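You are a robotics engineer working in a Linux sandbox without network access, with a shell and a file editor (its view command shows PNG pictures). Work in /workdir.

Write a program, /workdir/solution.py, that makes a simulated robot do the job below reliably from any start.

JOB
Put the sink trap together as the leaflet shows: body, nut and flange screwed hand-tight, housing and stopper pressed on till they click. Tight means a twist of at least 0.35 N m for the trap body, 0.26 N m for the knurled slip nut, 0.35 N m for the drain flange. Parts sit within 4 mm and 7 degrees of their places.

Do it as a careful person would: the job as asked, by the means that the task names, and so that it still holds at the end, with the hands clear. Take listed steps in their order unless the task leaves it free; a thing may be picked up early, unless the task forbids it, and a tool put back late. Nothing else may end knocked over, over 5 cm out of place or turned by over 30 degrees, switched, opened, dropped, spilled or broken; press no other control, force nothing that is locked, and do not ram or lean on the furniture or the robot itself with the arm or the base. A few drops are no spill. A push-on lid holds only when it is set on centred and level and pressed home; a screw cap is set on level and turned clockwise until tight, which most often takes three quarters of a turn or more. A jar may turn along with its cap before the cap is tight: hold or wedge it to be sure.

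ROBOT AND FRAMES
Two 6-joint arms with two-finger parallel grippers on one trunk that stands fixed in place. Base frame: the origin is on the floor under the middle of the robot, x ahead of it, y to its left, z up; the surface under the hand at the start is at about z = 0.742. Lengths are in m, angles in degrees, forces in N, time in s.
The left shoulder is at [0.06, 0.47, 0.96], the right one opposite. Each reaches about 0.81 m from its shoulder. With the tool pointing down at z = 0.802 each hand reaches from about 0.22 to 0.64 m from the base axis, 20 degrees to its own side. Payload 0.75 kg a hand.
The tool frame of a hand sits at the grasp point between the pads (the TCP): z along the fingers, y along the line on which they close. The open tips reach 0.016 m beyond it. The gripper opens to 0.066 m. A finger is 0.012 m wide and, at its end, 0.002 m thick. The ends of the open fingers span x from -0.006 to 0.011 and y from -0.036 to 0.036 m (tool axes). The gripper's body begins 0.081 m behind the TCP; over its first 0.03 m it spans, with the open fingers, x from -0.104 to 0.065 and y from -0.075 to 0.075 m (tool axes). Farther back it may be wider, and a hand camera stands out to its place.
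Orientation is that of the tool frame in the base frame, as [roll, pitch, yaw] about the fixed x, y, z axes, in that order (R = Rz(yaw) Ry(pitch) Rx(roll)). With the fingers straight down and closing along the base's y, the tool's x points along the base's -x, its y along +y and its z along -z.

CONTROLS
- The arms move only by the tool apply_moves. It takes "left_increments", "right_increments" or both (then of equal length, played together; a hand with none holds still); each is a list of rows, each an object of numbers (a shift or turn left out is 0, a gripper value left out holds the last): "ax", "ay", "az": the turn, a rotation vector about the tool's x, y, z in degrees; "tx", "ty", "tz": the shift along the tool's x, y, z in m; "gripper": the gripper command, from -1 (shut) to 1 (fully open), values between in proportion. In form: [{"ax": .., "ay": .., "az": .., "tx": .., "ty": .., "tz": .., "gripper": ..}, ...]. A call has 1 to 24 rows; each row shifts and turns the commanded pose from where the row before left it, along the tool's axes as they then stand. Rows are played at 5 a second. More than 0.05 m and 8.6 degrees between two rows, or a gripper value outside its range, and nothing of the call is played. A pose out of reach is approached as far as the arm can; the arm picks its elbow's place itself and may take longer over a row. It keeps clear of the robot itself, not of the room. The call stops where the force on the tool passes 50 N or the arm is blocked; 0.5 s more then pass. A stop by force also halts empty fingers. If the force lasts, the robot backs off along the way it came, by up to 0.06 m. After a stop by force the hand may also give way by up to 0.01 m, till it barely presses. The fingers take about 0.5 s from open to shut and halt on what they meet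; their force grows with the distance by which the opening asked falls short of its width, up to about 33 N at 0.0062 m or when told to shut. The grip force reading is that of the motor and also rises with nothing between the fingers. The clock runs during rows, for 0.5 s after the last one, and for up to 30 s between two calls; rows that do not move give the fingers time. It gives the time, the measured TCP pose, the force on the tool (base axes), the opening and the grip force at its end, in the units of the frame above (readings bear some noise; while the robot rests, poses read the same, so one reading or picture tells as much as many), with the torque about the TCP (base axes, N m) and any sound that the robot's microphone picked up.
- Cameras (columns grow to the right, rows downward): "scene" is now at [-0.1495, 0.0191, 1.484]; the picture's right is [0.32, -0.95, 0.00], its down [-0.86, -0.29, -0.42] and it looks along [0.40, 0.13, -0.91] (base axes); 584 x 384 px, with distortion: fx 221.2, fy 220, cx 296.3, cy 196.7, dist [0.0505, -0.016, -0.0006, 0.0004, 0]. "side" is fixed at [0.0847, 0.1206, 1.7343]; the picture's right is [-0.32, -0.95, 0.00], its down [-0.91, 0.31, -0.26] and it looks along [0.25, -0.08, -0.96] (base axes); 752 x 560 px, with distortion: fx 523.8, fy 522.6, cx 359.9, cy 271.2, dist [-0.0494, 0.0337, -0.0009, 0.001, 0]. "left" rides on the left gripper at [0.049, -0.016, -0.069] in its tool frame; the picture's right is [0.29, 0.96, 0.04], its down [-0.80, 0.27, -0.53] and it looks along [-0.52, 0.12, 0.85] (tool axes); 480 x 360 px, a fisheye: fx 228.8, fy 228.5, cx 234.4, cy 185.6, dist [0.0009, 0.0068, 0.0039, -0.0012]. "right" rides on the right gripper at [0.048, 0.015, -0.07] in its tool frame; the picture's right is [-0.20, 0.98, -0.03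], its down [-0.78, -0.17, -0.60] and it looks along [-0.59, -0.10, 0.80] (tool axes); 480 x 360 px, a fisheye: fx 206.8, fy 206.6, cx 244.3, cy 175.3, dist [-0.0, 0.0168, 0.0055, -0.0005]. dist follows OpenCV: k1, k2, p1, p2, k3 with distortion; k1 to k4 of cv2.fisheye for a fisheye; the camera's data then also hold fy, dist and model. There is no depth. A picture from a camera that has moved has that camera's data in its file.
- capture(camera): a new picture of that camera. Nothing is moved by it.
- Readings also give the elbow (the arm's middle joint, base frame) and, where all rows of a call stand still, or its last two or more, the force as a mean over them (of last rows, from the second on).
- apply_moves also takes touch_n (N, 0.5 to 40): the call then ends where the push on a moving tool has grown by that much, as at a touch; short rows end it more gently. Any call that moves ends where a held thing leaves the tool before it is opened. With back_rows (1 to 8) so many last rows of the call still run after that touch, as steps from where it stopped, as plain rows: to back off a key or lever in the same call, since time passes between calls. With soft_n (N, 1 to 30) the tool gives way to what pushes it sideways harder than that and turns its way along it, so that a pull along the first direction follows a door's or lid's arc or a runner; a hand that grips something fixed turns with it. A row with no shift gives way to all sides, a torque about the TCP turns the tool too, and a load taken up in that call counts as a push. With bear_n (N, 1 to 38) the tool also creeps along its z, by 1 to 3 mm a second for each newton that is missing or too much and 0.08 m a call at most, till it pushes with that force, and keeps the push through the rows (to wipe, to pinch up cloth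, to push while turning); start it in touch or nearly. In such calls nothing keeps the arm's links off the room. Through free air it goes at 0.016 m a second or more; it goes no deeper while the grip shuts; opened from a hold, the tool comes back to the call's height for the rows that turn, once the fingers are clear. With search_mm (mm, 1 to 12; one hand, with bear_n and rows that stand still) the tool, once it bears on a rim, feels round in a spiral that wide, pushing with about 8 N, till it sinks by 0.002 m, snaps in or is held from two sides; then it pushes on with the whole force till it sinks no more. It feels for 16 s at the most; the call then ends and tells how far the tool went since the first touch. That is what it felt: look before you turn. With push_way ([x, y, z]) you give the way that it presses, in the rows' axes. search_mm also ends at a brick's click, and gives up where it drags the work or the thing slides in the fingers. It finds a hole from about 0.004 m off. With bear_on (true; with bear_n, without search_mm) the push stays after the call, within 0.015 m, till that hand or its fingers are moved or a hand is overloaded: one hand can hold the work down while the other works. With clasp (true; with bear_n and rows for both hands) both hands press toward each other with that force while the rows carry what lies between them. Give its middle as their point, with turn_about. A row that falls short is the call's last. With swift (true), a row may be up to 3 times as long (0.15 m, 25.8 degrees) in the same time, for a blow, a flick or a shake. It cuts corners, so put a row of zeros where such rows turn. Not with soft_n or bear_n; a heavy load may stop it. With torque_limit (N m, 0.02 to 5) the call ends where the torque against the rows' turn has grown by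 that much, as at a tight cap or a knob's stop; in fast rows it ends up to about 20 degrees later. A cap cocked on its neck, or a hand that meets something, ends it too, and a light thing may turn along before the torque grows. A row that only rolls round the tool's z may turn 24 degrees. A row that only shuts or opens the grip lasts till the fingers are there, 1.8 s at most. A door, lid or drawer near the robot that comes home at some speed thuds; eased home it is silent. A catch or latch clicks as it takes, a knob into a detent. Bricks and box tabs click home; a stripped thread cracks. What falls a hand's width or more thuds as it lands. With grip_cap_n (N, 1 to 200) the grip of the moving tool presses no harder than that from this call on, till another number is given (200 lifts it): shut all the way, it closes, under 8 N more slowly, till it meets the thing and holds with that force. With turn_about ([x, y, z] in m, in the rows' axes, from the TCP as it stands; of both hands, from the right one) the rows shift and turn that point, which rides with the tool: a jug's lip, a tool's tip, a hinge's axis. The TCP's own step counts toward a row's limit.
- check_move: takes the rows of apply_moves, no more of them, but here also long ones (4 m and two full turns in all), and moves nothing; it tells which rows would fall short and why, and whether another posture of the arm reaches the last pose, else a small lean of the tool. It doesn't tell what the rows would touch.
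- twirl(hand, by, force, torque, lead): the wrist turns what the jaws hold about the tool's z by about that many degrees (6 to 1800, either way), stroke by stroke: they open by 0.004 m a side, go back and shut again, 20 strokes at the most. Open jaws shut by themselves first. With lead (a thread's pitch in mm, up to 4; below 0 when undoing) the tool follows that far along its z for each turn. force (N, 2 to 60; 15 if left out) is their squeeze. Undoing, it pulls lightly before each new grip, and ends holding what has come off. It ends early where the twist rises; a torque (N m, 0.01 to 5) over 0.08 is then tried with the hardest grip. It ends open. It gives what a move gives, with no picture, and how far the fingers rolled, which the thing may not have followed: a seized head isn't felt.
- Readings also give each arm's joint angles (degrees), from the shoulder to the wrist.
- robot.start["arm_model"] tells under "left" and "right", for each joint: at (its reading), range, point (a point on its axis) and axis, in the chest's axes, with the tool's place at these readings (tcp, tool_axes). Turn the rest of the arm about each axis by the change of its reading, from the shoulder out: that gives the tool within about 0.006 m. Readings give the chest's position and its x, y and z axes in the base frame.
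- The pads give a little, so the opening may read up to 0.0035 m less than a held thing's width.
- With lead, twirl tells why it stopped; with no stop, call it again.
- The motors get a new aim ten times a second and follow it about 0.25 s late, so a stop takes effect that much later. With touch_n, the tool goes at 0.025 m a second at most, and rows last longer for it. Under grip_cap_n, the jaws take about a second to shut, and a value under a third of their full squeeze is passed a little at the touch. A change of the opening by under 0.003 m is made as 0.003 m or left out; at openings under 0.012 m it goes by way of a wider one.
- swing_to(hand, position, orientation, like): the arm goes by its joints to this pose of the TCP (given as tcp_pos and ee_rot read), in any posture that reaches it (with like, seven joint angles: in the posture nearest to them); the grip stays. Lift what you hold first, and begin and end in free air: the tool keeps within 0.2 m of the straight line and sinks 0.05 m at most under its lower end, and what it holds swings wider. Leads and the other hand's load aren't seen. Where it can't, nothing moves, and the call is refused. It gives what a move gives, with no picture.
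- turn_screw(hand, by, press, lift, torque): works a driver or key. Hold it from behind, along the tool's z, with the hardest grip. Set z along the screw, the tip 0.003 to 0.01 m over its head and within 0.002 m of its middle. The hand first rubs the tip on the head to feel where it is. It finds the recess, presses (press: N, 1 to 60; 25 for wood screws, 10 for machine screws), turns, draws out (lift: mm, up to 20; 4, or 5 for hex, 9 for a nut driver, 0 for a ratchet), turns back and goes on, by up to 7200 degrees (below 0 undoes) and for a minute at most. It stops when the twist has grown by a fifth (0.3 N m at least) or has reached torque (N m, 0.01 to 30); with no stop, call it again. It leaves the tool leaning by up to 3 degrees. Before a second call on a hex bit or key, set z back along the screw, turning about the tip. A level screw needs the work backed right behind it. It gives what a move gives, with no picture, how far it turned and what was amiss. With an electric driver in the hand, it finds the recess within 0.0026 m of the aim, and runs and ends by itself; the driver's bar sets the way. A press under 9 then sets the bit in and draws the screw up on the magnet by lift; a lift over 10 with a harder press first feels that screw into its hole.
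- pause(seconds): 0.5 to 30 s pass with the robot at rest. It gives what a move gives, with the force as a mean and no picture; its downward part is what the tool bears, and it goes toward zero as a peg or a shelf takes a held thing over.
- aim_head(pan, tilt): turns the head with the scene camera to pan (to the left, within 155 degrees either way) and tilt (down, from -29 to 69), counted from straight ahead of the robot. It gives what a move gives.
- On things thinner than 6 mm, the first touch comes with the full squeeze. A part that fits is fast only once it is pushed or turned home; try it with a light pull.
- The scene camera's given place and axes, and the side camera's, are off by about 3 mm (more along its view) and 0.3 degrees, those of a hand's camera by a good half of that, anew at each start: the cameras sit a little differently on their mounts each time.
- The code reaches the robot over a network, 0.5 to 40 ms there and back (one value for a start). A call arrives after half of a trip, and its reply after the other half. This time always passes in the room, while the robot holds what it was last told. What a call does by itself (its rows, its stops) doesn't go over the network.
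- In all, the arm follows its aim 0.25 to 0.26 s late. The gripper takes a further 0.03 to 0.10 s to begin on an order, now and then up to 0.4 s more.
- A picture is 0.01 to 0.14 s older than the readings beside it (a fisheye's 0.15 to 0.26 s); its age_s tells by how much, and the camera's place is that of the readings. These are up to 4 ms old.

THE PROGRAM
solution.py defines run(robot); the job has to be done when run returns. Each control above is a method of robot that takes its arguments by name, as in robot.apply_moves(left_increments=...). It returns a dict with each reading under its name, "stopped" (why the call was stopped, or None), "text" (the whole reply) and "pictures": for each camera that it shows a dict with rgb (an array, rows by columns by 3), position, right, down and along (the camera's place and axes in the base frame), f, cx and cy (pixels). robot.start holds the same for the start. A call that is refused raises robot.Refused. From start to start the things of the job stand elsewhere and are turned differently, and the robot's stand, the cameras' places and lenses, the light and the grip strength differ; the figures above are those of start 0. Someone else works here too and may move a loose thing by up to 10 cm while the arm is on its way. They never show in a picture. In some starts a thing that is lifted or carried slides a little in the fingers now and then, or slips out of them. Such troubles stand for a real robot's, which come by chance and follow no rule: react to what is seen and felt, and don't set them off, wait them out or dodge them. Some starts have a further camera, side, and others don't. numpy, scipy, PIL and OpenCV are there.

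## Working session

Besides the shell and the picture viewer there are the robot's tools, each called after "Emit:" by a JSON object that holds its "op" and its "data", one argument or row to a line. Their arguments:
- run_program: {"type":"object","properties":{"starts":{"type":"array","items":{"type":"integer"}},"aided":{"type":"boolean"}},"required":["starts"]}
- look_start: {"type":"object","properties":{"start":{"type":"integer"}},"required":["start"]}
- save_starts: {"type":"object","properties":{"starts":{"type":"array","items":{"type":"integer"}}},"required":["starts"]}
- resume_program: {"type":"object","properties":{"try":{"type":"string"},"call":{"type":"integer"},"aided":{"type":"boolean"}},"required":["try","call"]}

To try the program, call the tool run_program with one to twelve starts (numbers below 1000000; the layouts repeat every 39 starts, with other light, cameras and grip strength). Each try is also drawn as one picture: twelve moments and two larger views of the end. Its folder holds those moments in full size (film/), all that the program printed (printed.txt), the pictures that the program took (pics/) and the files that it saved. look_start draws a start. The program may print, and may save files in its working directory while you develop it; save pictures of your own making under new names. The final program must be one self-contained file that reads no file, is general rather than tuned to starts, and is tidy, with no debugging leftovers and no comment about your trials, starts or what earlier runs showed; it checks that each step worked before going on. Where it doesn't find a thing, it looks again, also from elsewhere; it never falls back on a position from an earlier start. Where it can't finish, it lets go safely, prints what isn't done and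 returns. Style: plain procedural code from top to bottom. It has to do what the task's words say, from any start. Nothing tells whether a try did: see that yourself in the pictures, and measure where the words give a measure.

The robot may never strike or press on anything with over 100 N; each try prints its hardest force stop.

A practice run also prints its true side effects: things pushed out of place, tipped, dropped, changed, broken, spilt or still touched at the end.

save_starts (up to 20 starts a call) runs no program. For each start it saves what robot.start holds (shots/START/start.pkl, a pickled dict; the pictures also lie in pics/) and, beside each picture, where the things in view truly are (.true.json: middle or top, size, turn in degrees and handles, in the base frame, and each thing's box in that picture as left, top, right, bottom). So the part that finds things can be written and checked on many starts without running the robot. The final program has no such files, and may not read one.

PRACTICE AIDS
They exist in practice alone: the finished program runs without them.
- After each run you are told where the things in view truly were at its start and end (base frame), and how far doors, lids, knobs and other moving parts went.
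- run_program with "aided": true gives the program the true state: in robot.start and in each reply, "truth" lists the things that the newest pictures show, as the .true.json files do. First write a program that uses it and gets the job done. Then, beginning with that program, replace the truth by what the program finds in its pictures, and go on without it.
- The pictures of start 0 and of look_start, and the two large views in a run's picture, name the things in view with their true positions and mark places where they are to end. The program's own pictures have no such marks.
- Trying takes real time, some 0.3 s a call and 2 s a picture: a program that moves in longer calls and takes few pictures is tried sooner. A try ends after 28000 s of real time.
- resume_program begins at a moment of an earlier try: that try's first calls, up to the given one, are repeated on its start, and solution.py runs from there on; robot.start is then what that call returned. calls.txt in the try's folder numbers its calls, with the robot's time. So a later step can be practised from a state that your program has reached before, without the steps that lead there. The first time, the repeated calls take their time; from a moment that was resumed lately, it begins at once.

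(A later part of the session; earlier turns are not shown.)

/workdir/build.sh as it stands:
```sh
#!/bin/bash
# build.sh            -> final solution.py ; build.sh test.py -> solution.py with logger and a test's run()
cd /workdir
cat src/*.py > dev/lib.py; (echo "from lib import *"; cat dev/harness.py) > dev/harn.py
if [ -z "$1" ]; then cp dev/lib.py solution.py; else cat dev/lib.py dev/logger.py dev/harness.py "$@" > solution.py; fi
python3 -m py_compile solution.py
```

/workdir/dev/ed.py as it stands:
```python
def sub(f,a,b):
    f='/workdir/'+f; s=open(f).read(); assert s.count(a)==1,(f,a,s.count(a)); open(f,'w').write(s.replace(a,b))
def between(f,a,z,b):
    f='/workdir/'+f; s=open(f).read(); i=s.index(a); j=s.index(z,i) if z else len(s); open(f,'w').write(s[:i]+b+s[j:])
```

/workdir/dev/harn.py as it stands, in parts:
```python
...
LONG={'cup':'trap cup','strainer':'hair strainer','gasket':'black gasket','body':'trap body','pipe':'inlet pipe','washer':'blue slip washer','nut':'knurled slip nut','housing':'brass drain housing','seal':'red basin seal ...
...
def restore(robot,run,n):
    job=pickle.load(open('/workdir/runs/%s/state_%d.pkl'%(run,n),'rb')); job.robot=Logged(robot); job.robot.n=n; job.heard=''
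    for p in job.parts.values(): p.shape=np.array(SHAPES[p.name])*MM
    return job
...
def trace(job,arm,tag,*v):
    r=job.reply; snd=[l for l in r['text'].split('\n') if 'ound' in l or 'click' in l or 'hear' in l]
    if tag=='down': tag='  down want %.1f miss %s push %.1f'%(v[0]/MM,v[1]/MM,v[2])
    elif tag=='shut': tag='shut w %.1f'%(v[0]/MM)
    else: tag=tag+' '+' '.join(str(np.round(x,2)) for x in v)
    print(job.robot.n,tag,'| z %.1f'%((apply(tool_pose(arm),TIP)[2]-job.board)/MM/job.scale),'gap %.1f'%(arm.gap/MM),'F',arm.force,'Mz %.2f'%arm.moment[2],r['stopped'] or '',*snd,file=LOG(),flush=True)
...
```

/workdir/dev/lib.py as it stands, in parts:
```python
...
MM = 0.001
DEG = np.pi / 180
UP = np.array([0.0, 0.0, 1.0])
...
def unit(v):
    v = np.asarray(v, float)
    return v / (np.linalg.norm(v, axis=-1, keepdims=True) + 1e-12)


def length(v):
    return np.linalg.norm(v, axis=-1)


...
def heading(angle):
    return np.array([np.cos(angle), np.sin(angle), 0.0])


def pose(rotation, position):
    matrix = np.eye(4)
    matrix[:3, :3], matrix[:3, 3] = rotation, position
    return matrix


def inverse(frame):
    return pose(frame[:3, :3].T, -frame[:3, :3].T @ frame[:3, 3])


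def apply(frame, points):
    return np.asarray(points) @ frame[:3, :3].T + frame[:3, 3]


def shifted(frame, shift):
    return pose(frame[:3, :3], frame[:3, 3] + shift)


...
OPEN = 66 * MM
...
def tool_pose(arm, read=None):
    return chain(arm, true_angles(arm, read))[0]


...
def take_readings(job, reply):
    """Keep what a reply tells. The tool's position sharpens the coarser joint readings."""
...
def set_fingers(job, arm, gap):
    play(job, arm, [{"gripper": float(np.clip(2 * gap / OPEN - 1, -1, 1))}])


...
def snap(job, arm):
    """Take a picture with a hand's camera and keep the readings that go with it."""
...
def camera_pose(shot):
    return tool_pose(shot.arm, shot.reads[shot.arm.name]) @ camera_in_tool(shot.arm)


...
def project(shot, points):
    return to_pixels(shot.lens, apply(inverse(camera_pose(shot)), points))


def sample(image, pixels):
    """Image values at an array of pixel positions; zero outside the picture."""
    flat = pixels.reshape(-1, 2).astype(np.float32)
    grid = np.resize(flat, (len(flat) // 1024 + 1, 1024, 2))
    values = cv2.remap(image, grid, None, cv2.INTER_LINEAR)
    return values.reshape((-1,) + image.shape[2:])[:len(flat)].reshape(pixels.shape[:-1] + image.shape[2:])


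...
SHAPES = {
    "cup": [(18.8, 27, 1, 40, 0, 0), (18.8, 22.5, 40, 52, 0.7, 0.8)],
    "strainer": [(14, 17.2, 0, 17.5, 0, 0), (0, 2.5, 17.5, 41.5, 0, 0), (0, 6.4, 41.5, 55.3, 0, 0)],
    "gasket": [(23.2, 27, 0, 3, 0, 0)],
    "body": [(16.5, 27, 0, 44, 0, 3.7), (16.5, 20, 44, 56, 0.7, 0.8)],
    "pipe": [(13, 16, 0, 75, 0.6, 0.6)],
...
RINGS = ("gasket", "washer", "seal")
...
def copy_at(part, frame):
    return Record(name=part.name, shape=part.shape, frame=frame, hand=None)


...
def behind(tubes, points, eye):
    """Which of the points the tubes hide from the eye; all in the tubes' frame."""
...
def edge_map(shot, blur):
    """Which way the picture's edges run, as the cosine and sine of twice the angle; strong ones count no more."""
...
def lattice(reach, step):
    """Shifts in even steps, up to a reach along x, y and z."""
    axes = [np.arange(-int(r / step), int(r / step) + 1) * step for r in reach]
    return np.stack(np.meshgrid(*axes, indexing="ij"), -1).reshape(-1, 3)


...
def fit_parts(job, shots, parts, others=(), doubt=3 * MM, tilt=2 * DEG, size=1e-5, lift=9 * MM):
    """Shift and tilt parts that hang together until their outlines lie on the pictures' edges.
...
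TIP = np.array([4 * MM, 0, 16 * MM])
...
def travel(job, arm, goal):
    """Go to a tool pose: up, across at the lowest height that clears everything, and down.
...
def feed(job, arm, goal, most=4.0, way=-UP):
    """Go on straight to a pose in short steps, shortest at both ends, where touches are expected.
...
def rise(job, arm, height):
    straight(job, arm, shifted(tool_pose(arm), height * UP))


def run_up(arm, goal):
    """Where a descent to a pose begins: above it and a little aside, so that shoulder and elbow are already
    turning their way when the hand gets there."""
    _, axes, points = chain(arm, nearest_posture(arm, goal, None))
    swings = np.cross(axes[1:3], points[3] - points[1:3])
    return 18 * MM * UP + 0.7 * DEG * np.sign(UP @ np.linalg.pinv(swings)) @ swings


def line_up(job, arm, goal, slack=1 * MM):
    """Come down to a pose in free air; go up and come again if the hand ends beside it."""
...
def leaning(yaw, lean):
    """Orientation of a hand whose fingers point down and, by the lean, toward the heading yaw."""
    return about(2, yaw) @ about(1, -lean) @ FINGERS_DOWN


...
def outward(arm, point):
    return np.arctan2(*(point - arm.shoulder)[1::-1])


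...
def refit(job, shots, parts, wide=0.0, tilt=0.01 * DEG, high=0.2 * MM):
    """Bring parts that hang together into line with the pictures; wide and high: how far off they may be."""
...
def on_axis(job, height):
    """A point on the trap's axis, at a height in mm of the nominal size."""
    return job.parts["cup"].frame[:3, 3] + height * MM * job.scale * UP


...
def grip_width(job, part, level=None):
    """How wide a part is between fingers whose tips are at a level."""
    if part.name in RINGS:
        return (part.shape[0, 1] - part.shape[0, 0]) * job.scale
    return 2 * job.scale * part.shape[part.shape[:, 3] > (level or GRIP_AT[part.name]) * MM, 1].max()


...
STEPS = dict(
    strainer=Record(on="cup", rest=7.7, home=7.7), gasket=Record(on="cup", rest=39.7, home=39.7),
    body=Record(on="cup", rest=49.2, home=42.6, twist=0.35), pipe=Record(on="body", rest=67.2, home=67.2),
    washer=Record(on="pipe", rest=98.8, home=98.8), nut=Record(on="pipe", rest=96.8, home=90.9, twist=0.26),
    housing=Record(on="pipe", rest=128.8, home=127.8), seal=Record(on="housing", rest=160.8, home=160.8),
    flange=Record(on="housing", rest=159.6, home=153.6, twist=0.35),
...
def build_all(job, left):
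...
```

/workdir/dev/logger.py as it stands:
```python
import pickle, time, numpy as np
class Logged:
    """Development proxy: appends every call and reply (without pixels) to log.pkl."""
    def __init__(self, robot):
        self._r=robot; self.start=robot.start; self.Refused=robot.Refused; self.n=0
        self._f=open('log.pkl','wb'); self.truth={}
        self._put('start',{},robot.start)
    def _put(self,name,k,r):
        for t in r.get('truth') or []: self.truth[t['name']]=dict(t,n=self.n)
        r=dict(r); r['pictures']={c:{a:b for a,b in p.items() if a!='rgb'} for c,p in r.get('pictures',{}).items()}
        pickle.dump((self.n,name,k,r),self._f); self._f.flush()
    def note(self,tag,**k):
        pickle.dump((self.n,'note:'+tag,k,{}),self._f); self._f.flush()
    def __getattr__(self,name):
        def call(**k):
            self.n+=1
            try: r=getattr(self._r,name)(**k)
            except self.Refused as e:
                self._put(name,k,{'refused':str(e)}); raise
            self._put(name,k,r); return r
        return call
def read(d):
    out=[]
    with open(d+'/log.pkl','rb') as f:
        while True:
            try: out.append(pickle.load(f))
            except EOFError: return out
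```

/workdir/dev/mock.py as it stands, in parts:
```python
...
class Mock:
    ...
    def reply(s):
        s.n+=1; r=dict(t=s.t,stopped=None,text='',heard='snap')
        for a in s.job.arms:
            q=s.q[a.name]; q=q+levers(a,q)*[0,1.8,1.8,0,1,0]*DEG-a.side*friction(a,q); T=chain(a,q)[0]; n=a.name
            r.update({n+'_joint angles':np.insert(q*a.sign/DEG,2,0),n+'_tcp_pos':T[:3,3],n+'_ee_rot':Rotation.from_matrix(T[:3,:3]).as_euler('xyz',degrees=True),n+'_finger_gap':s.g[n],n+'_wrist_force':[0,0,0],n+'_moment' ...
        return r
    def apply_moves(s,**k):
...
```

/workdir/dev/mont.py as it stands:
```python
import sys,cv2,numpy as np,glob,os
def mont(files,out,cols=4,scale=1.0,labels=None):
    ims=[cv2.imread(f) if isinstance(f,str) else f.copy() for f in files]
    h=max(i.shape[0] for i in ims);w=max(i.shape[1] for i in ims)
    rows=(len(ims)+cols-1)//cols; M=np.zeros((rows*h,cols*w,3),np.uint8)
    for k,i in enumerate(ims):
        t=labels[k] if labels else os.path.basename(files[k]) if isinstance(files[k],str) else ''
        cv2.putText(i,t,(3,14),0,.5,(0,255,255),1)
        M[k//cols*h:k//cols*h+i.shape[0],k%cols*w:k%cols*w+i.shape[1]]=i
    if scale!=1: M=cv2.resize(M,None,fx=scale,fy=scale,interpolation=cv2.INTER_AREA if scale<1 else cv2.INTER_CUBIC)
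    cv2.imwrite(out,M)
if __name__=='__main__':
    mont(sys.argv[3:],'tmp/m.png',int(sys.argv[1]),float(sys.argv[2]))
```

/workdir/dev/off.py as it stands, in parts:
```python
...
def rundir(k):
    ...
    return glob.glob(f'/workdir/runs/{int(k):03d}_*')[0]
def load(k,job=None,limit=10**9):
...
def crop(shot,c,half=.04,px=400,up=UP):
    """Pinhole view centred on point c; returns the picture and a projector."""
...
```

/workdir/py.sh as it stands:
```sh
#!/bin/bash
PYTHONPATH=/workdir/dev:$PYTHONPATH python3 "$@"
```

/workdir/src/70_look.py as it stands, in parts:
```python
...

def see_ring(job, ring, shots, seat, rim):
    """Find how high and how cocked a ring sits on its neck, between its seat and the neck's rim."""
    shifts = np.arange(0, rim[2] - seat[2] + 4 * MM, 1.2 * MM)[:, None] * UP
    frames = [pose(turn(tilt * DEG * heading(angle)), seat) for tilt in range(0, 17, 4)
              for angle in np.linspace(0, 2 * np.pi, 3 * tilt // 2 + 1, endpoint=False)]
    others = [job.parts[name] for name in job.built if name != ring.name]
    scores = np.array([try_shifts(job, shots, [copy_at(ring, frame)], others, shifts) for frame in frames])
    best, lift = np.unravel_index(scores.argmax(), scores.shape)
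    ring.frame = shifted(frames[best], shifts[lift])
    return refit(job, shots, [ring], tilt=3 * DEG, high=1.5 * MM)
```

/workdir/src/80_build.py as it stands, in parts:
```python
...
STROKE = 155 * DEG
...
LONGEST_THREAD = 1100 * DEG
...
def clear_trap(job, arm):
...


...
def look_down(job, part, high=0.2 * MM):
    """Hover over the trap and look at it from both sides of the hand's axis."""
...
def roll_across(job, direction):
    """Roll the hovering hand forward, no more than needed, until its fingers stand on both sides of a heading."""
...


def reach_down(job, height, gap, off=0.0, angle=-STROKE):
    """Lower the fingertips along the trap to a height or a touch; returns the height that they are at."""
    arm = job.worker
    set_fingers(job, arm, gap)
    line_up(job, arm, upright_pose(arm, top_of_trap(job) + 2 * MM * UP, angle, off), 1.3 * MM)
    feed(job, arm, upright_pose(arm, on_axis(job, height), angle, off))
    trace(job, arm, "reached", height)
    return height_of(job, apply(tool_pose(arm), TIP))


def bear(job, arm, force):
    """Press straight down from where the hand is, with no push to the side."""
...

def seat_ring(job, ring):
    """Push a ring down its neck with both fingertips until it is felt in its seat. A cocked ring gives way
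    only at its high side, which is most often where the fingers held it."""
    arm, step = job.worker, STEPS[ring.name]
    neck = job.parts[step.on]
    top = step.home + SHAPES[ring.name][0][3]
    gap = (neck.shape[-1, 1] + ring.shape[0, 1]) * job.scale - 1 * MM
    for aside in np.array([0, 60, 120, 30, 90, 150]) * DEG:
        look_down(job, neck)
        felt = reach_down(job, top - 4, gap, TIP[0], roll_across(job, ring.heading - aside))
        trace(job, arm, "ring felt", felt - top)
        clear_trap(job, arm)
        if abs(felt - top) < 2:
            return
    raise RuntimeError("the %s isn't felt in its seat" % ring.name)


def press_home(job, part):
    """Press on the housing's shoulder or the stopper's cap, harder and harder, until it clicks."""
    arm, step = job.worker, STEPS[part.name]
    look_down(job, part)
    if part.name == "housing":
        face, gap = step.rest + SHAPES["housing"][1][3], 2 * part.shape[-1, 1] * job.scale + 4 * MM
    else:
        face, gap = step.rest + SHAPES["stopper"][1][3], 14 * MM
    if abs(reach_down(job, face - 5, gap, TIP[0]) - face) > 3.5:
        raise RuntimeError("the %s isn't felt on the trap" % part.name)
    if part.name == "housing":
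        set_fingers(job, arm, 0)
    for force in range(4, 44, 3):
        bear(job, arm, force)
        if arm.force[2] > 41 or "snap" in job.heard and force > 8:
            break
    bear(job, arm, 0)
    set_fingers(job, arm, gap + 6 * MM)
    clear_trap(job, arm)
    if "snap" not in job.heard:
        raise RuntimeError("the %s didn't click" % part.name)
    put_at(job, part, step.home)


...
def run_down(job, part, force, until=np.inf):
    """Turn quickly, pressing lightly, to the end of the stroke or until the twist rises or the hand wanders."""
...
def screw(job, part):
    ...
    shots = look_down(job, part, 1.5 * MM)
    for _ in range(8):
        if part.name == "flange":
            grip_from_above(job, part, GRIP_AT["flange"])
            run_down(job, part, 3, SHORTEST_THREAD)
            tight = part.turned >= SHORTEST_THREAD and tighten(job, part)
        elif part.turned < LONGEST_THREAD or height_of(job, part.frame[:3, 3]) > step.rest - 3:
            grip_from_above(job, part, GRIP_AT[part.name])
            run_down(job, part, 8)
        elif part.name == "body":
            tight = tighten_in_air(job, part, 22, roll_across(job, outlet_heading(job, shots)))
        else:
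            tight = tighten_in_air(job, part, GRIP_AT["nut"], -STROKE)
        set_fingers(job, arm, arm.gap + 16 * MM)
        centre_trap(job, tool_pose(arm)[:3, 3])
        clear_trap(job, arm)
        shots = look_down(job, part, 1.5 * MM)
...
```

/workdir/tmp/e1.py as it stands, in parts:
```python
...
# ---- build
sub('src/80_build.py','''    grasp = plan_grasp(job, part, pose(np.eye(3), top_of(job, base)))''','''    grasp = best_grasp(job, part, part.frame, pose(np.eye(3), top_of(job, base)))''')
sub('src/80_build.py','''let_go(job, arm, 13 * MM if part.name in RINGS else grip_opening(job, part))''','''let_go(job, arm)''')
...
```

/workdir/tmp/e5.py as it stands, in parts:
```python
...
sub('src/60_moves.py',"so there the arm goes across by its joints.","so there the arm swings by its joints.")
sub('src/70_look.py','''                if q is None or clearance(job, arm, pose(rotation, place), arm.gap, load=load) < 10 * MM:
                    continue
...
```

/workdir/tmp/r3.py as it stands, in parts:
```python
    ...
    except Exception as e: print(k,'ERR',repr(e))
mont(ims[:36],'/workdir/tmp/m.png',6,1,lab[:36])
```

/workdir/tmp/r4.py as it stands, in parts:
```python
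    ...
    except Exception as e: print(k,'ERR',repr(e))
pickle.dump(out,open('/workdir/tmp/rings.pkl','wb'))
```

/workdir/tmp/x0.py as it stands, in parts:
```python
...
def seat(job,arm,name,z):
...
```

```bash
cd /workdir && cat > tmp/r5.py <<'EOF'
from off import *
for c0,grow,cut in ((.2,1,0),(.35,1,0),(.35,1,.3),(.35,1.5,.15)):
  print(c0,grow,cut)
  for tag,name,job,shots,tz,tt in pickle.load(open('/workdir/tmp/rings.pkl','rb')):
    st=STEPS[name]; ring=job.parts[name]
    ang=np.arange(72)*5*DEG; zs=np.arange(-3,20,.4)
    out=np.array([heading(a) for a in ang])
    E=0; d=[]
    for s in shots:
        base=copy_at(job.parts[st.on],job.parts[st.on].frame); fit_parts(job,[s],[base],[job.parts['strainer']],doubt=1.2*MM,tilt=1e-4,lift=.01*MM)
        d.append((base.frame-job.parts[st.on].frame)[:3,3])
        P=on_axis(job,st.home+2.6)+ring.shape[0,1]*job.scale*out+zs[:,None,None]*MM*job.scale*UP+d[-1]
        uv=project(s,P); al=unit(project(s,P+.1*MM*np.cross(UP,out))-uv)
        want=np.stack([al[...,0]**2-al[...,1]**2,2*al.prod(-1)],-1)
        eye=camera_pose(s)[:3,3]; into=inverse(base.frame)
        hid=behind(base.shape[-1:]*job.scale+np.array([0,grow+.8,0,0,0,0])*MM,apply(into,P.reshape(-1,3)),apply(into,eye)).reshape(P.shape[:2])
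        far=(unit((P-eye)[...,:2])*out[:,:2]).sum(-1)>cut
        E=E+((sample(edge_map(s,.7),uv)*want).sum(-1)-c0)*~hid*far
        d[-1]=d[-1]@tool_pose(s.arm,s.reads[s.arm.name])[:3,:3]
    C=lattice((10,8,8),.5)+[8,0,0]
    Z=C@np.c_[np.ones(72),out[:,:2]].T
    ok=(Z.min(1)>-2.5)&(Z.max(1)<19)
    C,Z=C[ok],Z[ok]
    S=E[np.round((Z+3)/.4).astype(int),np.arange(72)].mean(1)
    b=S.argmax(); flat=S[abs(Z).max(1)<2].max()
    print(' ',tag,'z %.1f tilt %.1f high %.0f'%(C[b,0],np.arcsin(length(C[b,1:])/27)/DEG,np.arctan2(C[b,2],C[b,1])/DEG),'score %.2f flat %.2f'%(S[b],flat),'| true %.1f'%tz,tt,np.array(d)[:,:2].ravel()/MM if c0==.2 else '')
EOF
./py.sh tmp/r5.py; cat src/35_calib.py | sed -n 1,75p
```

```text
0.2 1 0
  35_3 222 z 6.5 tilt 6.5 high 99 score 0.55 flat 0.19 | true 5.9 13 [-0.18  0.53 -0.65  1.19]
  35_3 244 z 6.0 tilt 6.5 high 99 score 0.57 flat 0.20 | true 5.9 13 [-0.11  0.64 -0.20  1.09]
  35_3 266 z 6.5 tilt 6.4 high 90 score 0.58 flat 0.19 | true 5.9 13 [-0.26  0.54 -0.57  0.90]
  33_1 231 z 8.0 tilt 8.3 high 50 score 0.72 flat 0.20 | true 7.9 9 [-0.08  0.09 -1.37  1.33]
  33_5 226 z 8.5 tilt 3.0 high 45 score 0.60 flat 0.20 | true 7.6 8 [-0.13  0.40 -0.30  0.95]
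  33_10 223 z 1.0 tilt 5.7 high -68 score 0.38 flat 0.37 | true 0.1 0 [ 0.07  1.12 -0.04  0.95]
  32_2 228 z 8.5 tilt 10.1 high 58 score 0.63 flat 0.24 | true 8.5 9 [-0.44 -0.07 -0.90 -0.37]
  32_10 231 z 6.0 tilt 9.8 high 13 score 0.63 flat 0.19 | true 5.9 12 [-0.07  0.92 -0.05  0.96]
0.35 1 0
  35_3 222 z 6.0 tilt 6.7 high 108 score 0.38 flat 0.10 | true 5.9 13 
  35_3 244 z 6.0 tilt 6.5 high 99 score 0.40 flat 0.10 | true 5.9 13 
  35_3 266 z 6.0 tilt 6.5 high 99 score 0.41 flat 0.10 | true 5.9 13 
  33_1 231 z 8.0 tilt 9.0 high 45 score 0.52 flat 0.10 | true 7.9 9 
  33_5 226 z 8.5 tilt 3.0 high 45 score 0.40 flat 0.09 | true 7.6 8 
  33_10 223 z 1.0 tilt 3.0 high -45 score 0.26 flat 0.26 | true 0.1 0 
  32_2 228 z 8.5 tilt 9.8 high 49 score 0.43 flat 0.14 | true 8.5 9 
  32_10 231 z 6.0 tilt 9.8 high 13 score 0.44 flat 0.09 | true 5.9 12 
0.35 1 0.3
  35_3 222 z 6.0 tilt 7.5 high 98 score 0.33 flat 0.04 | true 5.9 13 
  35_3 244 z 6.0 tilt 6.5 high 99 score 0.34 flat 0.04 | true 5.9 13 
  35_3 266 z 6.0 tilt 7.4 high 90 score 0.34 flat 0.04 | true 5.9 13 
  33_1 231 z 8.0 tilt 9.0 high 45 score 0.44 flat 0.03 | true 7.9 9 
  33_5 226 z 8.5 tilt 3.0 high 45 score 0.36 flat 0.06 | true 7.6 8 
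  33_10 223 z 1.0 tilt 3.0 high -45 score 0.22 flat 0.22 | true 0.1 0 
  32_2 228 z 8.5 tilt 9.8 high 49 score 0.35 flat 0.08 | true 8.5 9 
  32_10 231 z 6.0 tilt 9.7 high 6 score 0.37 flat 0.05 | true 5.9 12 
0.35 1.5 0.15
  35_3 222 z 6.0 tilt 6.7 high 108 score 0.35 flat 0.07 | true 5.9 13 
  35_3 244 z 6.0 tilt 7.5 high 98 score 0.36 flat 0.06 | true 5.9 13 
  35_3 266 z 6.5 tilt 6.4 high 90 score 0.36 flat 0.07 | true 5.9 13 
  33_1 231 z 8.0 tilt 7.5 high 45 score 0.46 flat 0.05 | true 7.9 9 
  33_5 226 z 8.5 tilt 3.0 high 45 score 0.38 flat 0.07 | true 7.6 8 
  33_10 223 z 1.5 tilt 2.4 high -27 score 0.19 flat 0.18 | true 0.1 0 
  32_2 228 z 8.5 tilt 9.2 high 54 score 0.38 flat 0.10 | true 8.5 9 
  32_10 231 z 6.0 tilt 9.7 high 6 score 0.39 flat 0.05 | true 5.9 12 


# ---------------------------------------------------------------- finding the arms' errors

PIXEL = 1 / 215.0
READ_NOISE = 0.03 * DEG
ERROR_SPREAD = np.r_[np.array([1.5, 1, 1, 3, 3, 3, 0.6, 0.8, 0.8]) * DEG, [2 * MM] * 3, [0.2 * DEG] * 3]


def finger_hulls(gap):
    """Corners of the convex pieces that make up both fingers, in the tool's frame."""
    levels = np.array([(17, -1, 10, 3), (0, -9, 14, 9), (-56, -34, 28, 30), (-80, -34, 28, 36)]) * MM
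    return [np.array([[x, side * (gap / 2 + y), z] for z, low, high, thick in levels[k:k + 2]
                      for x in (low, high) for y in (0, thick)]) for side in (-1, 1) for k in range(3)]


def paint_hull(mask, pixels):
    cv2.fillConvexPoly(mask, cv2.convexHull(np.round(pixels).astype(np.int32)), 0)


def clear_view(shot):
    """Mask of the picture without the fingers and the lens's dark rim."""
    if shot.clear is None:
        mask = np.zeros(shot.lens["rgb"].shape[:2], np.uint8)
        centre = np.array([shot.lens["cx"], shot.lens["cy"]])
        rim = to_pixels(shot.lens, np.array([np.sin(58 * DEG), 0, np.cos(58 * DEG)])) - centre
        cv2.circle(mask, np.round(centre).astype(int).tolist(), int(rim[0]), 1, -1)
        into_camera = inverse(camera_in_tool(shot.arm))
        for hull in finger_hulls(shot.gap):
            points = np.vstack([(hull[:, None] * k + hull * (1 - k)).reshape(-1, 3) for k in (0.25, 0.5)])
            paint_hull(mask, to_pixels(shot.lens, apply(into_camera, points)))
        shot.clear = cv2.erode(mask, np.ones((5, 5)), borderValue=0)
    return shot.clear


def camera_slopes(job, shots):
    """How each camera shifts and turns with both arms' errors and with each picture's reading noise."""
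    slopes = np.zeros((len(shots), 6, 30 + 6 * len(shots)))
    for k, shot in enumerate(shots):
        arm, read, first = shot.arm, shot.reads[shot.arm.name], 15 * (shot.arm is job.arms[1])
        joints = jacobian(arm, true_angles(arm, read), camera_pose(shot)[:3, 3])
        slopes[k, :, first:first + 9] = joints @ joint_errors(arm, read)
        slopes[k, :, first + 9:first + 15] = np.kron(np.eye(2), tool_pose(arm, read)[:3, :3])
        slopes[k, :, 30 + 6 * k:36 + 6 * k] = joints
    return slopes


def correct_arms(job, shots, change):
    for k, arm in enumerate(job.arms):
        arm.errors = arm.errors + change[15 * k:15 * k + 15]
    for shot, noise in zip(shots, change[30:].reshape(-1, 6)):
        shot.reads[shot.arm.name] += noise
        shot.clear = None


def match_features(shots):
    """Rays to distinct spots in all pictures, the picture of each, and the pairs that look alike."""
    sift = cv2.SIFT_create(1200, contrastThreshold=0.012, enable_precise_upscale=True)
    rays, looks, pairs = [], [], []
    for shot in shots:
        spots, look = sift.detectAndCompute(cv2.cvtColor(shot.rgb, cv2.COLOR_RGB2GRAY), clear_view(shot))
        fine = np.array([spot.size < 10 for spot in spots])
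        rays.append(to_rays(shot.lens, [spot.pt for spot in spots])[fine])
        looks.append(np.sqrt(look / look.sum(1, keepdims=True))[fine])
    first = np.cumsum([0] + [len(r) for r in rays])
    for i in range(len(shots)):
        for j in range(i):
            unlike = 1 - looks[i] @ looks[j].T
            mine, theirs = np.arange(len(unlike)), unlike.argmin(1)
            best, second = np.partition(unlike, 1, axis=1)[:, :2].T
            good = (unlike.argmin(0)[theirs] == mine) & (best < 0.65 * second)
            pairs.append(np.c_[first[i] + mine[good], first[j] + theirs[good]])
    return np.vstack(rays), np.repeat(np.arange(len(shots)), np.diff(first)), np.vstack(pairs)
```

```bash
cd /workdir && cat > tmp/e.py <<'EOF'
from ed import *
between('src/70_look.py','\n\ndef see_ring',None,'')
sub('src/80_build.py','''def reach_down(job, height, gap, off=0.0, angle=-STROKE):
    """Lower the fingertips along the trap to a height or a touch; returns the height that they are at."""''','''def reach_down(job, height, gap, off=0.0, angle=-STROKE, force=4.0):
    """Lower the fingertips along the trap to a height or until they press; returns the height that they are at."""''')
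sub('src/80_build.py','on_axis(job, height), angle, off))','on_axis(job, height), angle, off), force)')
between('src/80_build.py','def seat_ring','def press_home','''def seat_ring(job, ring):
    """Push a ring down with both fingertips, which its neck guides, until it is felt in its seat. A cocked ring
    gives way best at its high side, which is most often where the fingers held it."""
    arm, step = job.worker, STEPS[ring.name]
    neck = job.parts[step.on]
    top = step.home + SHAPES[ring.name][0][3]
    gap = 2 * neck.shape[-1, 1] * job.scale + 0.6 * grip_width(job, ring)
    for aside in np.array([0, 0, 60, 120, 30, 90, 150]) * DEG:
        look_down(job, neck)
        felt = reach_down(job, top - 4, gap, TIP[0], roll_across(job, ring.heading - aside), 16)
        trace(job, arm, "ring felt", felt - top)
        bear(job, arm, 0)
        set_fingers(job, arm, gap + 14 * MM)
        clear_trap(job, arm)
        if abs(felt - top) < 2:
            return
    raise RuntimeError("the %s isn't felt in its seat" % ring.name)


''')
sub('src/80_build.py','''9 * MM:
            break
    bear''','''9 * MM:
            part.turned = max(part.turned, LONGEST_THREAD)
            break
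    bear''')
sub('src/80_build.py','run_down(job, part, 8)','run_down(job, part, 8 if part.turned < LONGEST_THREAD else 15)')
EOF
./py.sh tmp/e.py; cat > dev/res.sh <<'EOF'
#!/bin/bash
# res.sh RUN_startK N first [last] : build a program that resumes at checkpoint N with the parts first..last
cd /workdir
cat > tmp/tr.py <<EOT
def run(robot):
    job=restore(robot,'$1',$2); names=list(SHAPES)
    build_all(job,names[names.index('$3'):names.index('${4:-stopper}')+1])
RETRIES=${5:-0}
EOT
./build.sh tmp/tr.py
EOF
chmod +x dev/res.sh; dev/res.sh 035_start3 179 gasket; tail -3 src/70_look.py
```

```text
    frames = [body.frame @ pose(about(2, angle) @ about(1, np.pi / 2), 30 * MM * job.scale * UP) for angle in angles]
    return angles[np.argmax([try_shifts(job, shots, [copy_at(outlet, frame)], [body], np.zeros((1, 3)), 1.0, 2 * MM)
                             for frame in frames])]
```

Emit:
{"op": "resume_program", "data": {
  "try": "035_start3",
  "call": 179,
  "aided": true
}}

```text
start 3: the program ran to its end; ended at 469 s after 255 calls; force stops 0; side effects: none; picture: runs/036_start3/film.png
truly, at the start (base frame, m): trap cup middle [0.469, 0.057, 0.768], turned 173.0 degrees; hair strainer middle [0.421, -0.045, 0.77], turned -40.0 degrees; black gasket middle [0.376, 0.32, 0.753], turned -92.0 degrees; inlet pipe middle [0.556, 0.24, 0.779], turned 4.0 degrees; blue slip washer middle [0.373, 0.232, 0.754], turned 101.0 degrees; red basin seal middle [0.38, 0.151, 0.754], turned -94.0 degrees; trap body middle [0.533, -0.061, 0.77], turned -4.0 degrees; knurled slip nut middle [0.577, 0.015, 0.752], turned 119.0 degrees; brass drain housing middle [0.316, 0.072, 0.762], turned 29.0 degrees; drain flange middle [0.285, -0.064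, 0.747], turned 36.0 degrees; pop-up stopper middle [0.445, -0.314, 0.75], turned 37.0 degrees; plumbing board middle [0.443, 0.036, 0.744], turned -90.0 degrees
truly, at the end (base frame, m): trap cup middle [0.402, 0.065, 0.768], turned -176.0 degrees; hair strainer middle [0.401, 0.064, 0.777], turned -30.0 degrees; black gasket middle [0.402, 0.064, 0.792], turned -87.0 degrees; inlet pipe middle [0.556, 0.24, 0.779], turned 4.0 degrees; blue slip washer middle [0.373, 0.232, 0.754], turned 101.0 degrees; red basin seal middle [0.38, 0.151, 0.754], turned -94.0 degrees; trap body middle [0.531, -0.062, 0.77], turned -2.0 degrees; knurled slip nut middle [0.577, 0.015, 0.752], turned 119.0 degrees; brass drain housing middle [0.316, 0.072, 0.762], turned 29.0 degrees; drain flange middle [0.285, -0.064, 0.747], turned 36.0 degrees; pop-up stopper middle [0.445, -0.314, 0.75], turned 37.0 degrees; coral towel middle [0.633, -0.498, 0.759], its own corners [[0.593, -0.385, 0.743], [0.554, -0.493, 0.744], [0.535, -0.612, 0.745], [0.624, -0.404, 0.78]], 29% lying open
gasket done at 290 s checkpoint 268
body: the body doesn't go on the cup
   at call 410
Not done: body, pipe, washer, nut, housing, seal, flange, stopper.
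```

```bash
cd /workdir && awk '$1>=206 && $1<=268' runs/036_start3/trace.txt | cut -c1-150; grep -m2 'true' runs/036_start3/trace.txt; cat > tmp/r1.py <<'EOF'
from off import *
k=sys.argv[1]; a,b=int(sys.argv[2]),int(sys.argv[3]); name=LONG[sys.argv[4]]
st=sorted(glob.glob('/workdir/runs/*_start%s/state_*.pkl'%k.split('_')[1]))[-1]
job=pickle.load(open(st,'rb')); job.truth={}
job,shots=load(k,job); ims=[];lab=[]; c=None
for s in shots:
    t=s.truth.get(name)
    if t: c=np.array(t['centre'])+job.off
    if a<=s.n<=b and c is not None:
        ims.append(crop(s,c,.045,260)[0]); lab.append('%d %s'%(s.n,t and (t['centre'][2],t.get('tilt'),t['yaw'])))
mont(ims[:24],'/workdir/tmp/m.png',6,1,lab[:24])
last=None
for n,nm,kw,r in read(rundir(k)):
    T={t['name']:t for t in r.get('truth') or []}
    if a<=n<=b and name in T and 'trap cup' in T:
        g,c=T[name],T['trap cup']; v=(*np.round(np.subtract(g['centre'],c['centre'])*1000).astype(int).tolist(),g.get('tilt'),c.get('tilt'))
        if v!=last: print('%d:%s'%(n,v),end=' '); last=v
EOF
./py.sh tmp/r1.py 36_3 195 300 gasket
```

```text
206   down want 2.0 miss [-0.35 -0.25  2.53] push 0.0 | z 64.4 gap 2.9 F [ 0.20 -0.30  1.10] Mz 0.02 
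207   down want 2.0 miss [-0.36 -0.34  0.74] push 0.1 | z 62.5 gap 2.9 F [ 0.90 -1.20  1.40] Mz 0.07 
208 fit gasket x1 held score 0.66 moved [-0.01  0.01  0.15] tilt [-3.76 -7.37] z 59.5 | err [ 0.54 -0.97 -0.55] ttilt 9 yaw -92.0
208 fit gasket x1 held score 0.66 moved [-0.14  0.13  0.84] tilt [-4.31 -8.27] z 60.2 | err [ 0.40 -0.87  0.14] ttilt 9 yaw -92.0
209   down want 2.0 miss [-0.51  0.55 10.54] push 0.0 | z 60.4 gap 2.9 F [ 0.10 -0.60  2.00] Mz 0.05 
210   down want 2.0 miss [-0.27  0.34  8.25] push 0.0 | z 57.9 gap 2.9 F [ 0.60 -0.80  2.30] Mz 0.04 
211   down want 2.0 miss [-0.34  0.26  6.15] push 0.0 | z 55.7 gap 2.9 F [-0.20 -0.20  1.70] Mz 0.06 
212   down want 2.5 miss [ 0.10  0.05  4.06] push 0.2 | z 53.5 gap 2.9 F [ 0.40 -0.70  1.60] Mz 0.02 
213   down want 2.0 miss [-0.04  0.02  2.06] push 0.1 | z 51.4 gap 2.9 F [ 0.50 -0.20  1.30] Mz 0.01 
214   down want 2.0 miss [ 0.49  0.15  1.72] push 1.8 | z 51.1 gap 2.9 F [-0.30 -0.40  4.90] Mz 0.04 
215   down want 1.7 miss [ 0.81  0.53  1.81] push 3.6 | z 51.2 gap 2.9 F [-0.50 -0.40  5.10] Mz 0.02 
215 rests -0.19 | z 51.2 gap 2.9 F [-0.50 -0.40  5.10] Mz 0.02 
222 fit cup x1  score 0.43 moved [-0.41 -1.11 -0.00] tilt [ 0.00 -0.00] z -0.8 | err [ 0.85 -1.12 -0.53] ttilt 0 yaw -172.0
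222 fit cup x1  score 0.45 moved [-0.19 -0.02 -0.00] tilt [ 0.00 -0.00] z -0.8 | err [ 0.66 -1.14 -0.53] ttilt 0 yaw -172.0
226   down want 2.0 miss [ 1.89 -1.40 12.53] push 0.3 | z 77.9 gap 45.0 F [-3.80  3.60  0.50] Mz 0.02 
227   down want 2.0 miss [ 1.80 -1.50 11.14] push 0.4 | z 76.4 gap 45.0 F [-2.20  2.20  1.40] Mz 0.03 
228   down want 2.0 miss [ 2.13 -1.71 10.13] push 0.7 | z 75.4 gap 45.0 F [-1.90  2.30  0.80] Mz 0.03 
229   down want 2.0 miss [ 2.73 -2.84  8.81] push 0.7 | z 74.0 gap 45.0 F [-0.60 -0.10  0.60] Mz 0.03 
230   down want 2.1 miss [ 2.82 -2.64  6.63] push 0.3 | z 71.7 gap 45.0 F [-0.30  0.70  1.50] Mz -0.02 
231   down want 2.7 miss [ 2.76 -3.05  4.62] push 0.5 | z 69.6 gap 45.0 F [-0.60 -0.50  2.10] Mz -0.02 
232   down want 2.0 miss [ 2.46 -4.20  2.30] push 0.1 | z 67.1 gap 45.0 F [ 0.90 -0.70  2.20] Mz 0.03 
233   down want 2.0 miss [ 2.25 -4.09  0.12] push 0.0 | z 64.8 gap 45.0 F [ 0.10  0.20  1.00] Mz -0.02 
236   down want 2.0 miss [-5.10  7.76  7.80] push 0.4 | z 72.9 gap 45.0 F [-2.40  3.70  0.50] Mz -0.03 
237   down want 2.0 miss [-4.68  7.47  5.62] push 0.1 | z 70.6 gap 45.0 F [-2.40  2.70  1.30] Mz -0.04 
238   down want 2.0 miss [-5.20  6.43  3.82] push 0.2 | z 68.7 gap 45.0 F [-1.00  2.20  0.50] Mz -0.02 
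239   down want 2.0 miss [-4.65  5.92  1.81] push 0.1 | z 66.6 gap 45.0 F [-1.00  2.60  1.70] Mz -0.03 
240   down want 1.8 miss [-4.52  5.52  0.41] push 0.2 | z 65.1 gap 45.0 F [-1.70  2.60  1.20] Mz -0.02 
243   down want 2.0 miss [ 2.56 -2.45 11.70] push 0.0 | z 77.0 gap 45.0 F [ 0.40 -0.20  2.80] Mz 0.02 
244   down want 2.0 miss [ 1.96 -1.77  9.00] push 0.0 | z 74.2 gap 45.0 F [ 1.40 -1.60  1.30] Mz 0.02 
245   down want 2.0 miss [ 1.57 -1.27  7.29] push 0.1 | z 72.4 gap 45.0 F [ 1.20 -0.20  1.70] Mz -0.03 
246   down want 2.6 miss [ 1.21 -0.99  5.48] push 0.5 | z 70.5 gap 45.0 F [ 1.20 -0.10  1.10] Mz -0.01 
247   down want 2.2 miss [ 0.18 -0.17  2.90] push 0.0 | z 67.8 gap 45.0 F [ 1.10 -0.60  1.10] Mz 0.02 
248   down want 2.0 miss [ 0.53 -0.49  0.98] push 0.1 | z 65.7 gap 45.0 F [ 0.60  0.00  1.70] Mz 0.01 
249   down want 1.2 miss [ 0.12  0.02 -0.60] push 0.0 | z 64.1 gap 45.0 F [ 0.50 -1.00  2.00] Mz 0.00 
250   down want 2.0 miss [ 0.57 -0.39 22.94] push 0.0 | z 62.1 gap 45.0 F [ 0.40 -0.50  2.20] Mz 0.05 
251   down want 2.0 miss [-0.44  0.31 20.55] push 0.0 | z 59.6 gap 45.0 F [ 0.60 -0.20  1.70] Mz 0.02 
252   down want 2.0 miss [-0.41  0.10 18.57] push 0.0 | z 57.5 gap 45.0 F [ 0.00  0.50  2.20] Mz 0.00 
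253   down want 2.5 miss [-0.29  0.00 16.46] push 0.2 | z 55.2 gap 45.0 F [ 0.80 -0.80  2.40] Mz 0.01 
254   down want 3.4 miss [-0.55  0.58 12.37] push 0.0 | z 50.9 gap 45.0 F [ 1.10 -0.10  1.40] Mz 0.01 
255   down want 4.9 miss [-0.21  0.28  8.09] push 0.3 | z 46.4 gap 45.0 F [ 0.10 -0.40  1.60] Mz 0.00 
256   down want 3.2 miss [ 0.33  0.08  4.60] push 0.0 | z 42.8 gap 45.0 F [-0.20 -0.50  1.40] Mz -0.02 
257   down want 2.0 miss [ 0.29 -0.75  3.78] push 1.2 | z 41.9 gap 45.0 F [ 0.40 -0.30  2.60] Mz 0.00 
258   down want 2.0 miss [ 0.16 -1.77  3.36] push 2.8 | z 41.4 gap 45.0 F [ 1.00 -2.00  7.70] Mz -0.07 
259   down want 2.0 miss [-0.06 -2.43  3.15] push 4.6 | z 41.2 gap 45.0 F [ 1.70 -2.70 11.30] Mz -0.04 
260   down want 2.0 miss [-0.31 -3.09  3.02] push 6.5 | z 41.1 gap 45.0 F [ 0.80 -2.60 13.10] Mz -0.02 
261   down want 2.0 miss [-0.25 -3.13  2.88] push 8.3 | z 40.9 gap 45.0 F [ 0.90 -2.10 14.30] Mz 0.02 
262   down want 2.0 miss [-0.28 -3.05  2.83] push 10.3 | z 40.9 gap 45.0 F [ 1.10 -2.60 13.70] Mz 0.00 
263   down want 2.0 miss [-0.02 -2.99  2.80] push 12.2 | z 40.9 gap 45.0 F [ 0.40 -1.80 16.70] Mz -0.05 
264   down want 2.0 miss [ 0.12 -3.04  2.77] push 14.2 | z 40.8 gap 45.4 F [ 0.00 -2.70 17.30] Mz -0.03 
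265   down want 2.0 miss [ 0.67 -2.57  2.84] push 16.3 | z 40.9 gap 45.4 F [ 0.60 -2.70 17.90] Mz -0.08 
265 reached 38.7 | z 40.9 gap 45.4 F [ 0.60 -2.70 17.90] Mz -0.08 
265 ring felt -1.01 | z 40.9 gap 45.4 F [ 0.60 -2.70 17.90] Mz -0.08 
266 bear 0 | z 41.1 gap 45.0 F [-0.62  0.40  3.29] Mz 0.00 
268 ===== take body right 30.0 45.0 60.0 1.5 | z 344.7 gap 65.9 F [ 1.60  0.50 -1.10] Mz 0.00 
  true strainer [ 0.00  0.00  7.83] yaw -28.0 tilt 0 @ 268
  true gasket [-2.11 -3.16 47.66] yaw -87.0 tilt 18 @ 268
195:(-21, 256, 9, 0, 0) 196:(-38, -37, 57, 30, 0) 198:(-11, -70, 44, 0, 0) 200:(2, -2, 61, 9, 0) 201:(2, -1, 46, 9, 0) 202:(0, -2, 43, 10, 0) 203:(0, -1, 42, 9, 0) 204:(0, -1, 40, 9, 0) 205:(0, -1, 38, 9, 0) 206:(0, -1, 36, 9, 0) 207:(0, -1, 34, 9, 0) 209:(0, 0, 32, 9, 0) 210:(0, 0, 30, 9, 0) 211:(0, 0, 27, 9, 0) 212:(0, -1, 25, 9, 0) 213:(0, -1, 23, 9, 0) 214:(0, 0, 23, 9, 0) 215:(1, 0, 23, 9, 0) 217:(1, -2, 21, 16, 0) 254:(2, -4, 23, 10, 0) 255:(1, -3, 22, 18, 0) 256:(0, -3, 23, 20, 0) 257:(-1, -3, 22, 17, 0) 258:(-1, -3, 22, 18, 1) 259:(-1, -3, 22, 19, 2) 260:(-2, -4, 21, 20, 3) 262:(-2, -4, 21, 20, 2) 265:(-2, -3, 22, 19, 1) 267:(-2, -3, 22, 18, 0) 
```

View /workdir/tmp/m.png

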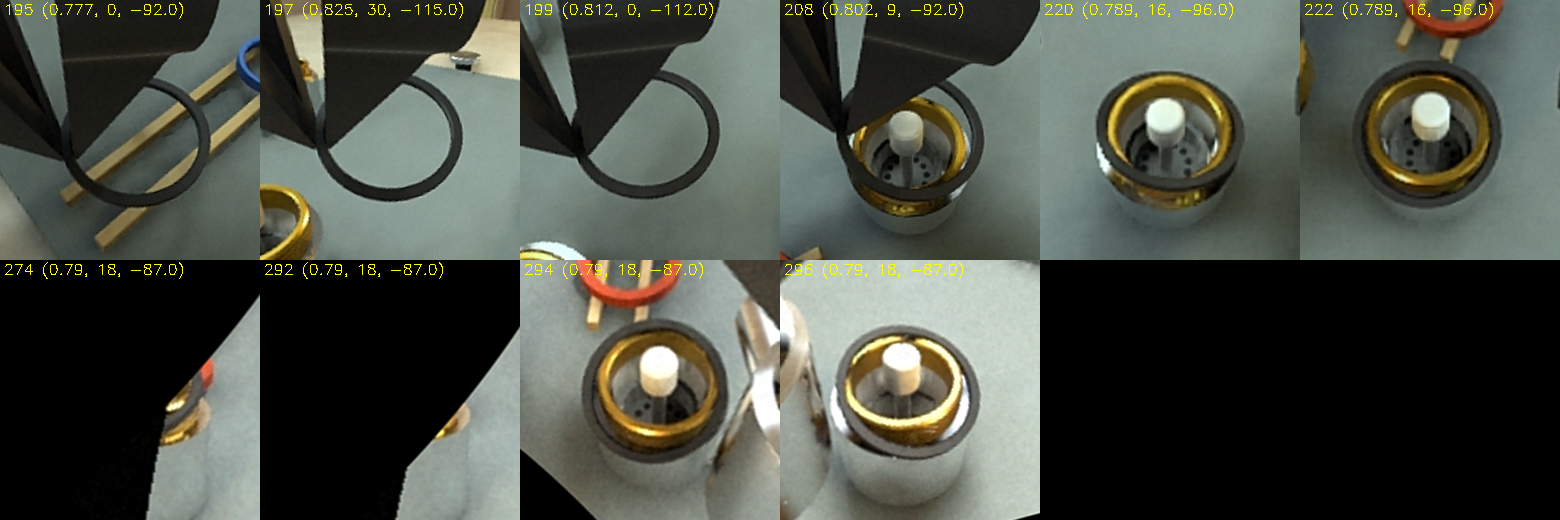

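```bash
cd /workdir && ls runs/012_start2 | head; ls tmp | tr '\n' ' '; grep -i -h "gasket\|washer\|seal" runs/0[012]*/printed.txt | grep -i "shut\|gap" | cut -c1-170 | head -30; grep -h "shut" runs/0[12]*/trace.txt | awk '{print $4, $9}' | sort | uniq -c | sort -k2n | awk '{printf "%s:%s(%s) ", $2,$3,$1}'
```

```text
calls.txt
film
film.png
log.pkl
printed.txt
solution.py
a.png a.txt a1.py a2.py b.png b.txt ba1.py ba2.pkl ba2.py ba3.pkl ba3.py ba4.pkl ba4.py ba5.py c.png c1.py c2.py cal2.py cal_33_1.pkl cal_33_10.pkl cal_33_5.pkl cal_8_0.pkl cal_8_15.pkl cal_8_2.pkl cal_8_3.pkl cal_8_5.pkl cal_8_8.pkl cent.pkl d1.py d2.py d2a.txt d2b.txt d3.py d4.py d5.py d6.py e.py e1.py e10.py e11.py e12.py e13.py e14.py e15.py e16.py e17.py e2.py e3.py e4.py e5.py e6.py e7.py e8.py e9.py f1.py g1.py g2.py g3.py g4.py g5.py g6.py j1.py j2.py k1.py k2.py k3.py lay.py lay2.py lay3.py leaf.py m.png m1.png m2.png o1.py o2.py p1.py p2.py p3.py parts_8_0.pkl parts_8_2.pkl parts_8_3.pkl parts_8_5.pkl parts_8_8.pkl pnp.py r1.py r2.py r3.py r4.py r5.py rings.pkl s20.py s21.py src_033 sz.py t0.py t1.py tab.py tab2.py tr.py v1.py x0.py x1.py x2.py 3.0:2.1(1) 4.0:2.3(1) 6.9:5.9(1) 13.5:12.3(1) 33.8:32.8(1) 42.2:39.5(1) 52.3:51.2(1) 56.3:55.6(2) 57.0:55.6(1) 61.2:60.1(1) 
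```

```bash
cd /workdir && cat > tmp/t2.py <<'EOF'
def run(robot):
    job=restore(robot,'035_start3',179); arm=job.arms[0]
    for name in RINGS:
        part=job.parts[name]; w=2*part.shape[0,1]*job.scale
        def gp():
            R=leaning(outward(arm,part.frame[:3,3]),0); return pose(R,part.frame[:3,3]-R@TIP)
        set_fingers(job,arm,OPEN); goal=gp(); travel(job,arm,shifted(goal,10*MM*UP+run_up(arm,goal)))
        refit(job,[snap(job,arm)],[part],wide=8*MM); goal=gp()
        line_up(job,arm,shifted(goal,10*MM*UP),2*MM); feed(job,arm,goal)
        for i,cap in enumerate((1.5,3,6,12,200)):
            take_readings(job,job.robot.apply_moves(left_increments=[{'gripper':-1.0}]+[{'tz':0.0}]*5,grip_cap_n=cap))
            if i==0: rise(job,arm,12*MM)
            snap(job,arm); t=job.robot.truth[LONG[name]]
            print(name,job.robot.n,cap,'w %.1f gap %.1f gf %.1f'%(w/MM,arm.gap/MM,job.reply['left_gripper_force']),{k:v for k,v in t.items() if k!='name'},job.reply['stopped'])
        set_fingers(job,arm,OPEN); snap(job,arm); rise(job,arm,20*MM)
EOF
./build.sh tmp/t2.py
```

```text
(no output)
```

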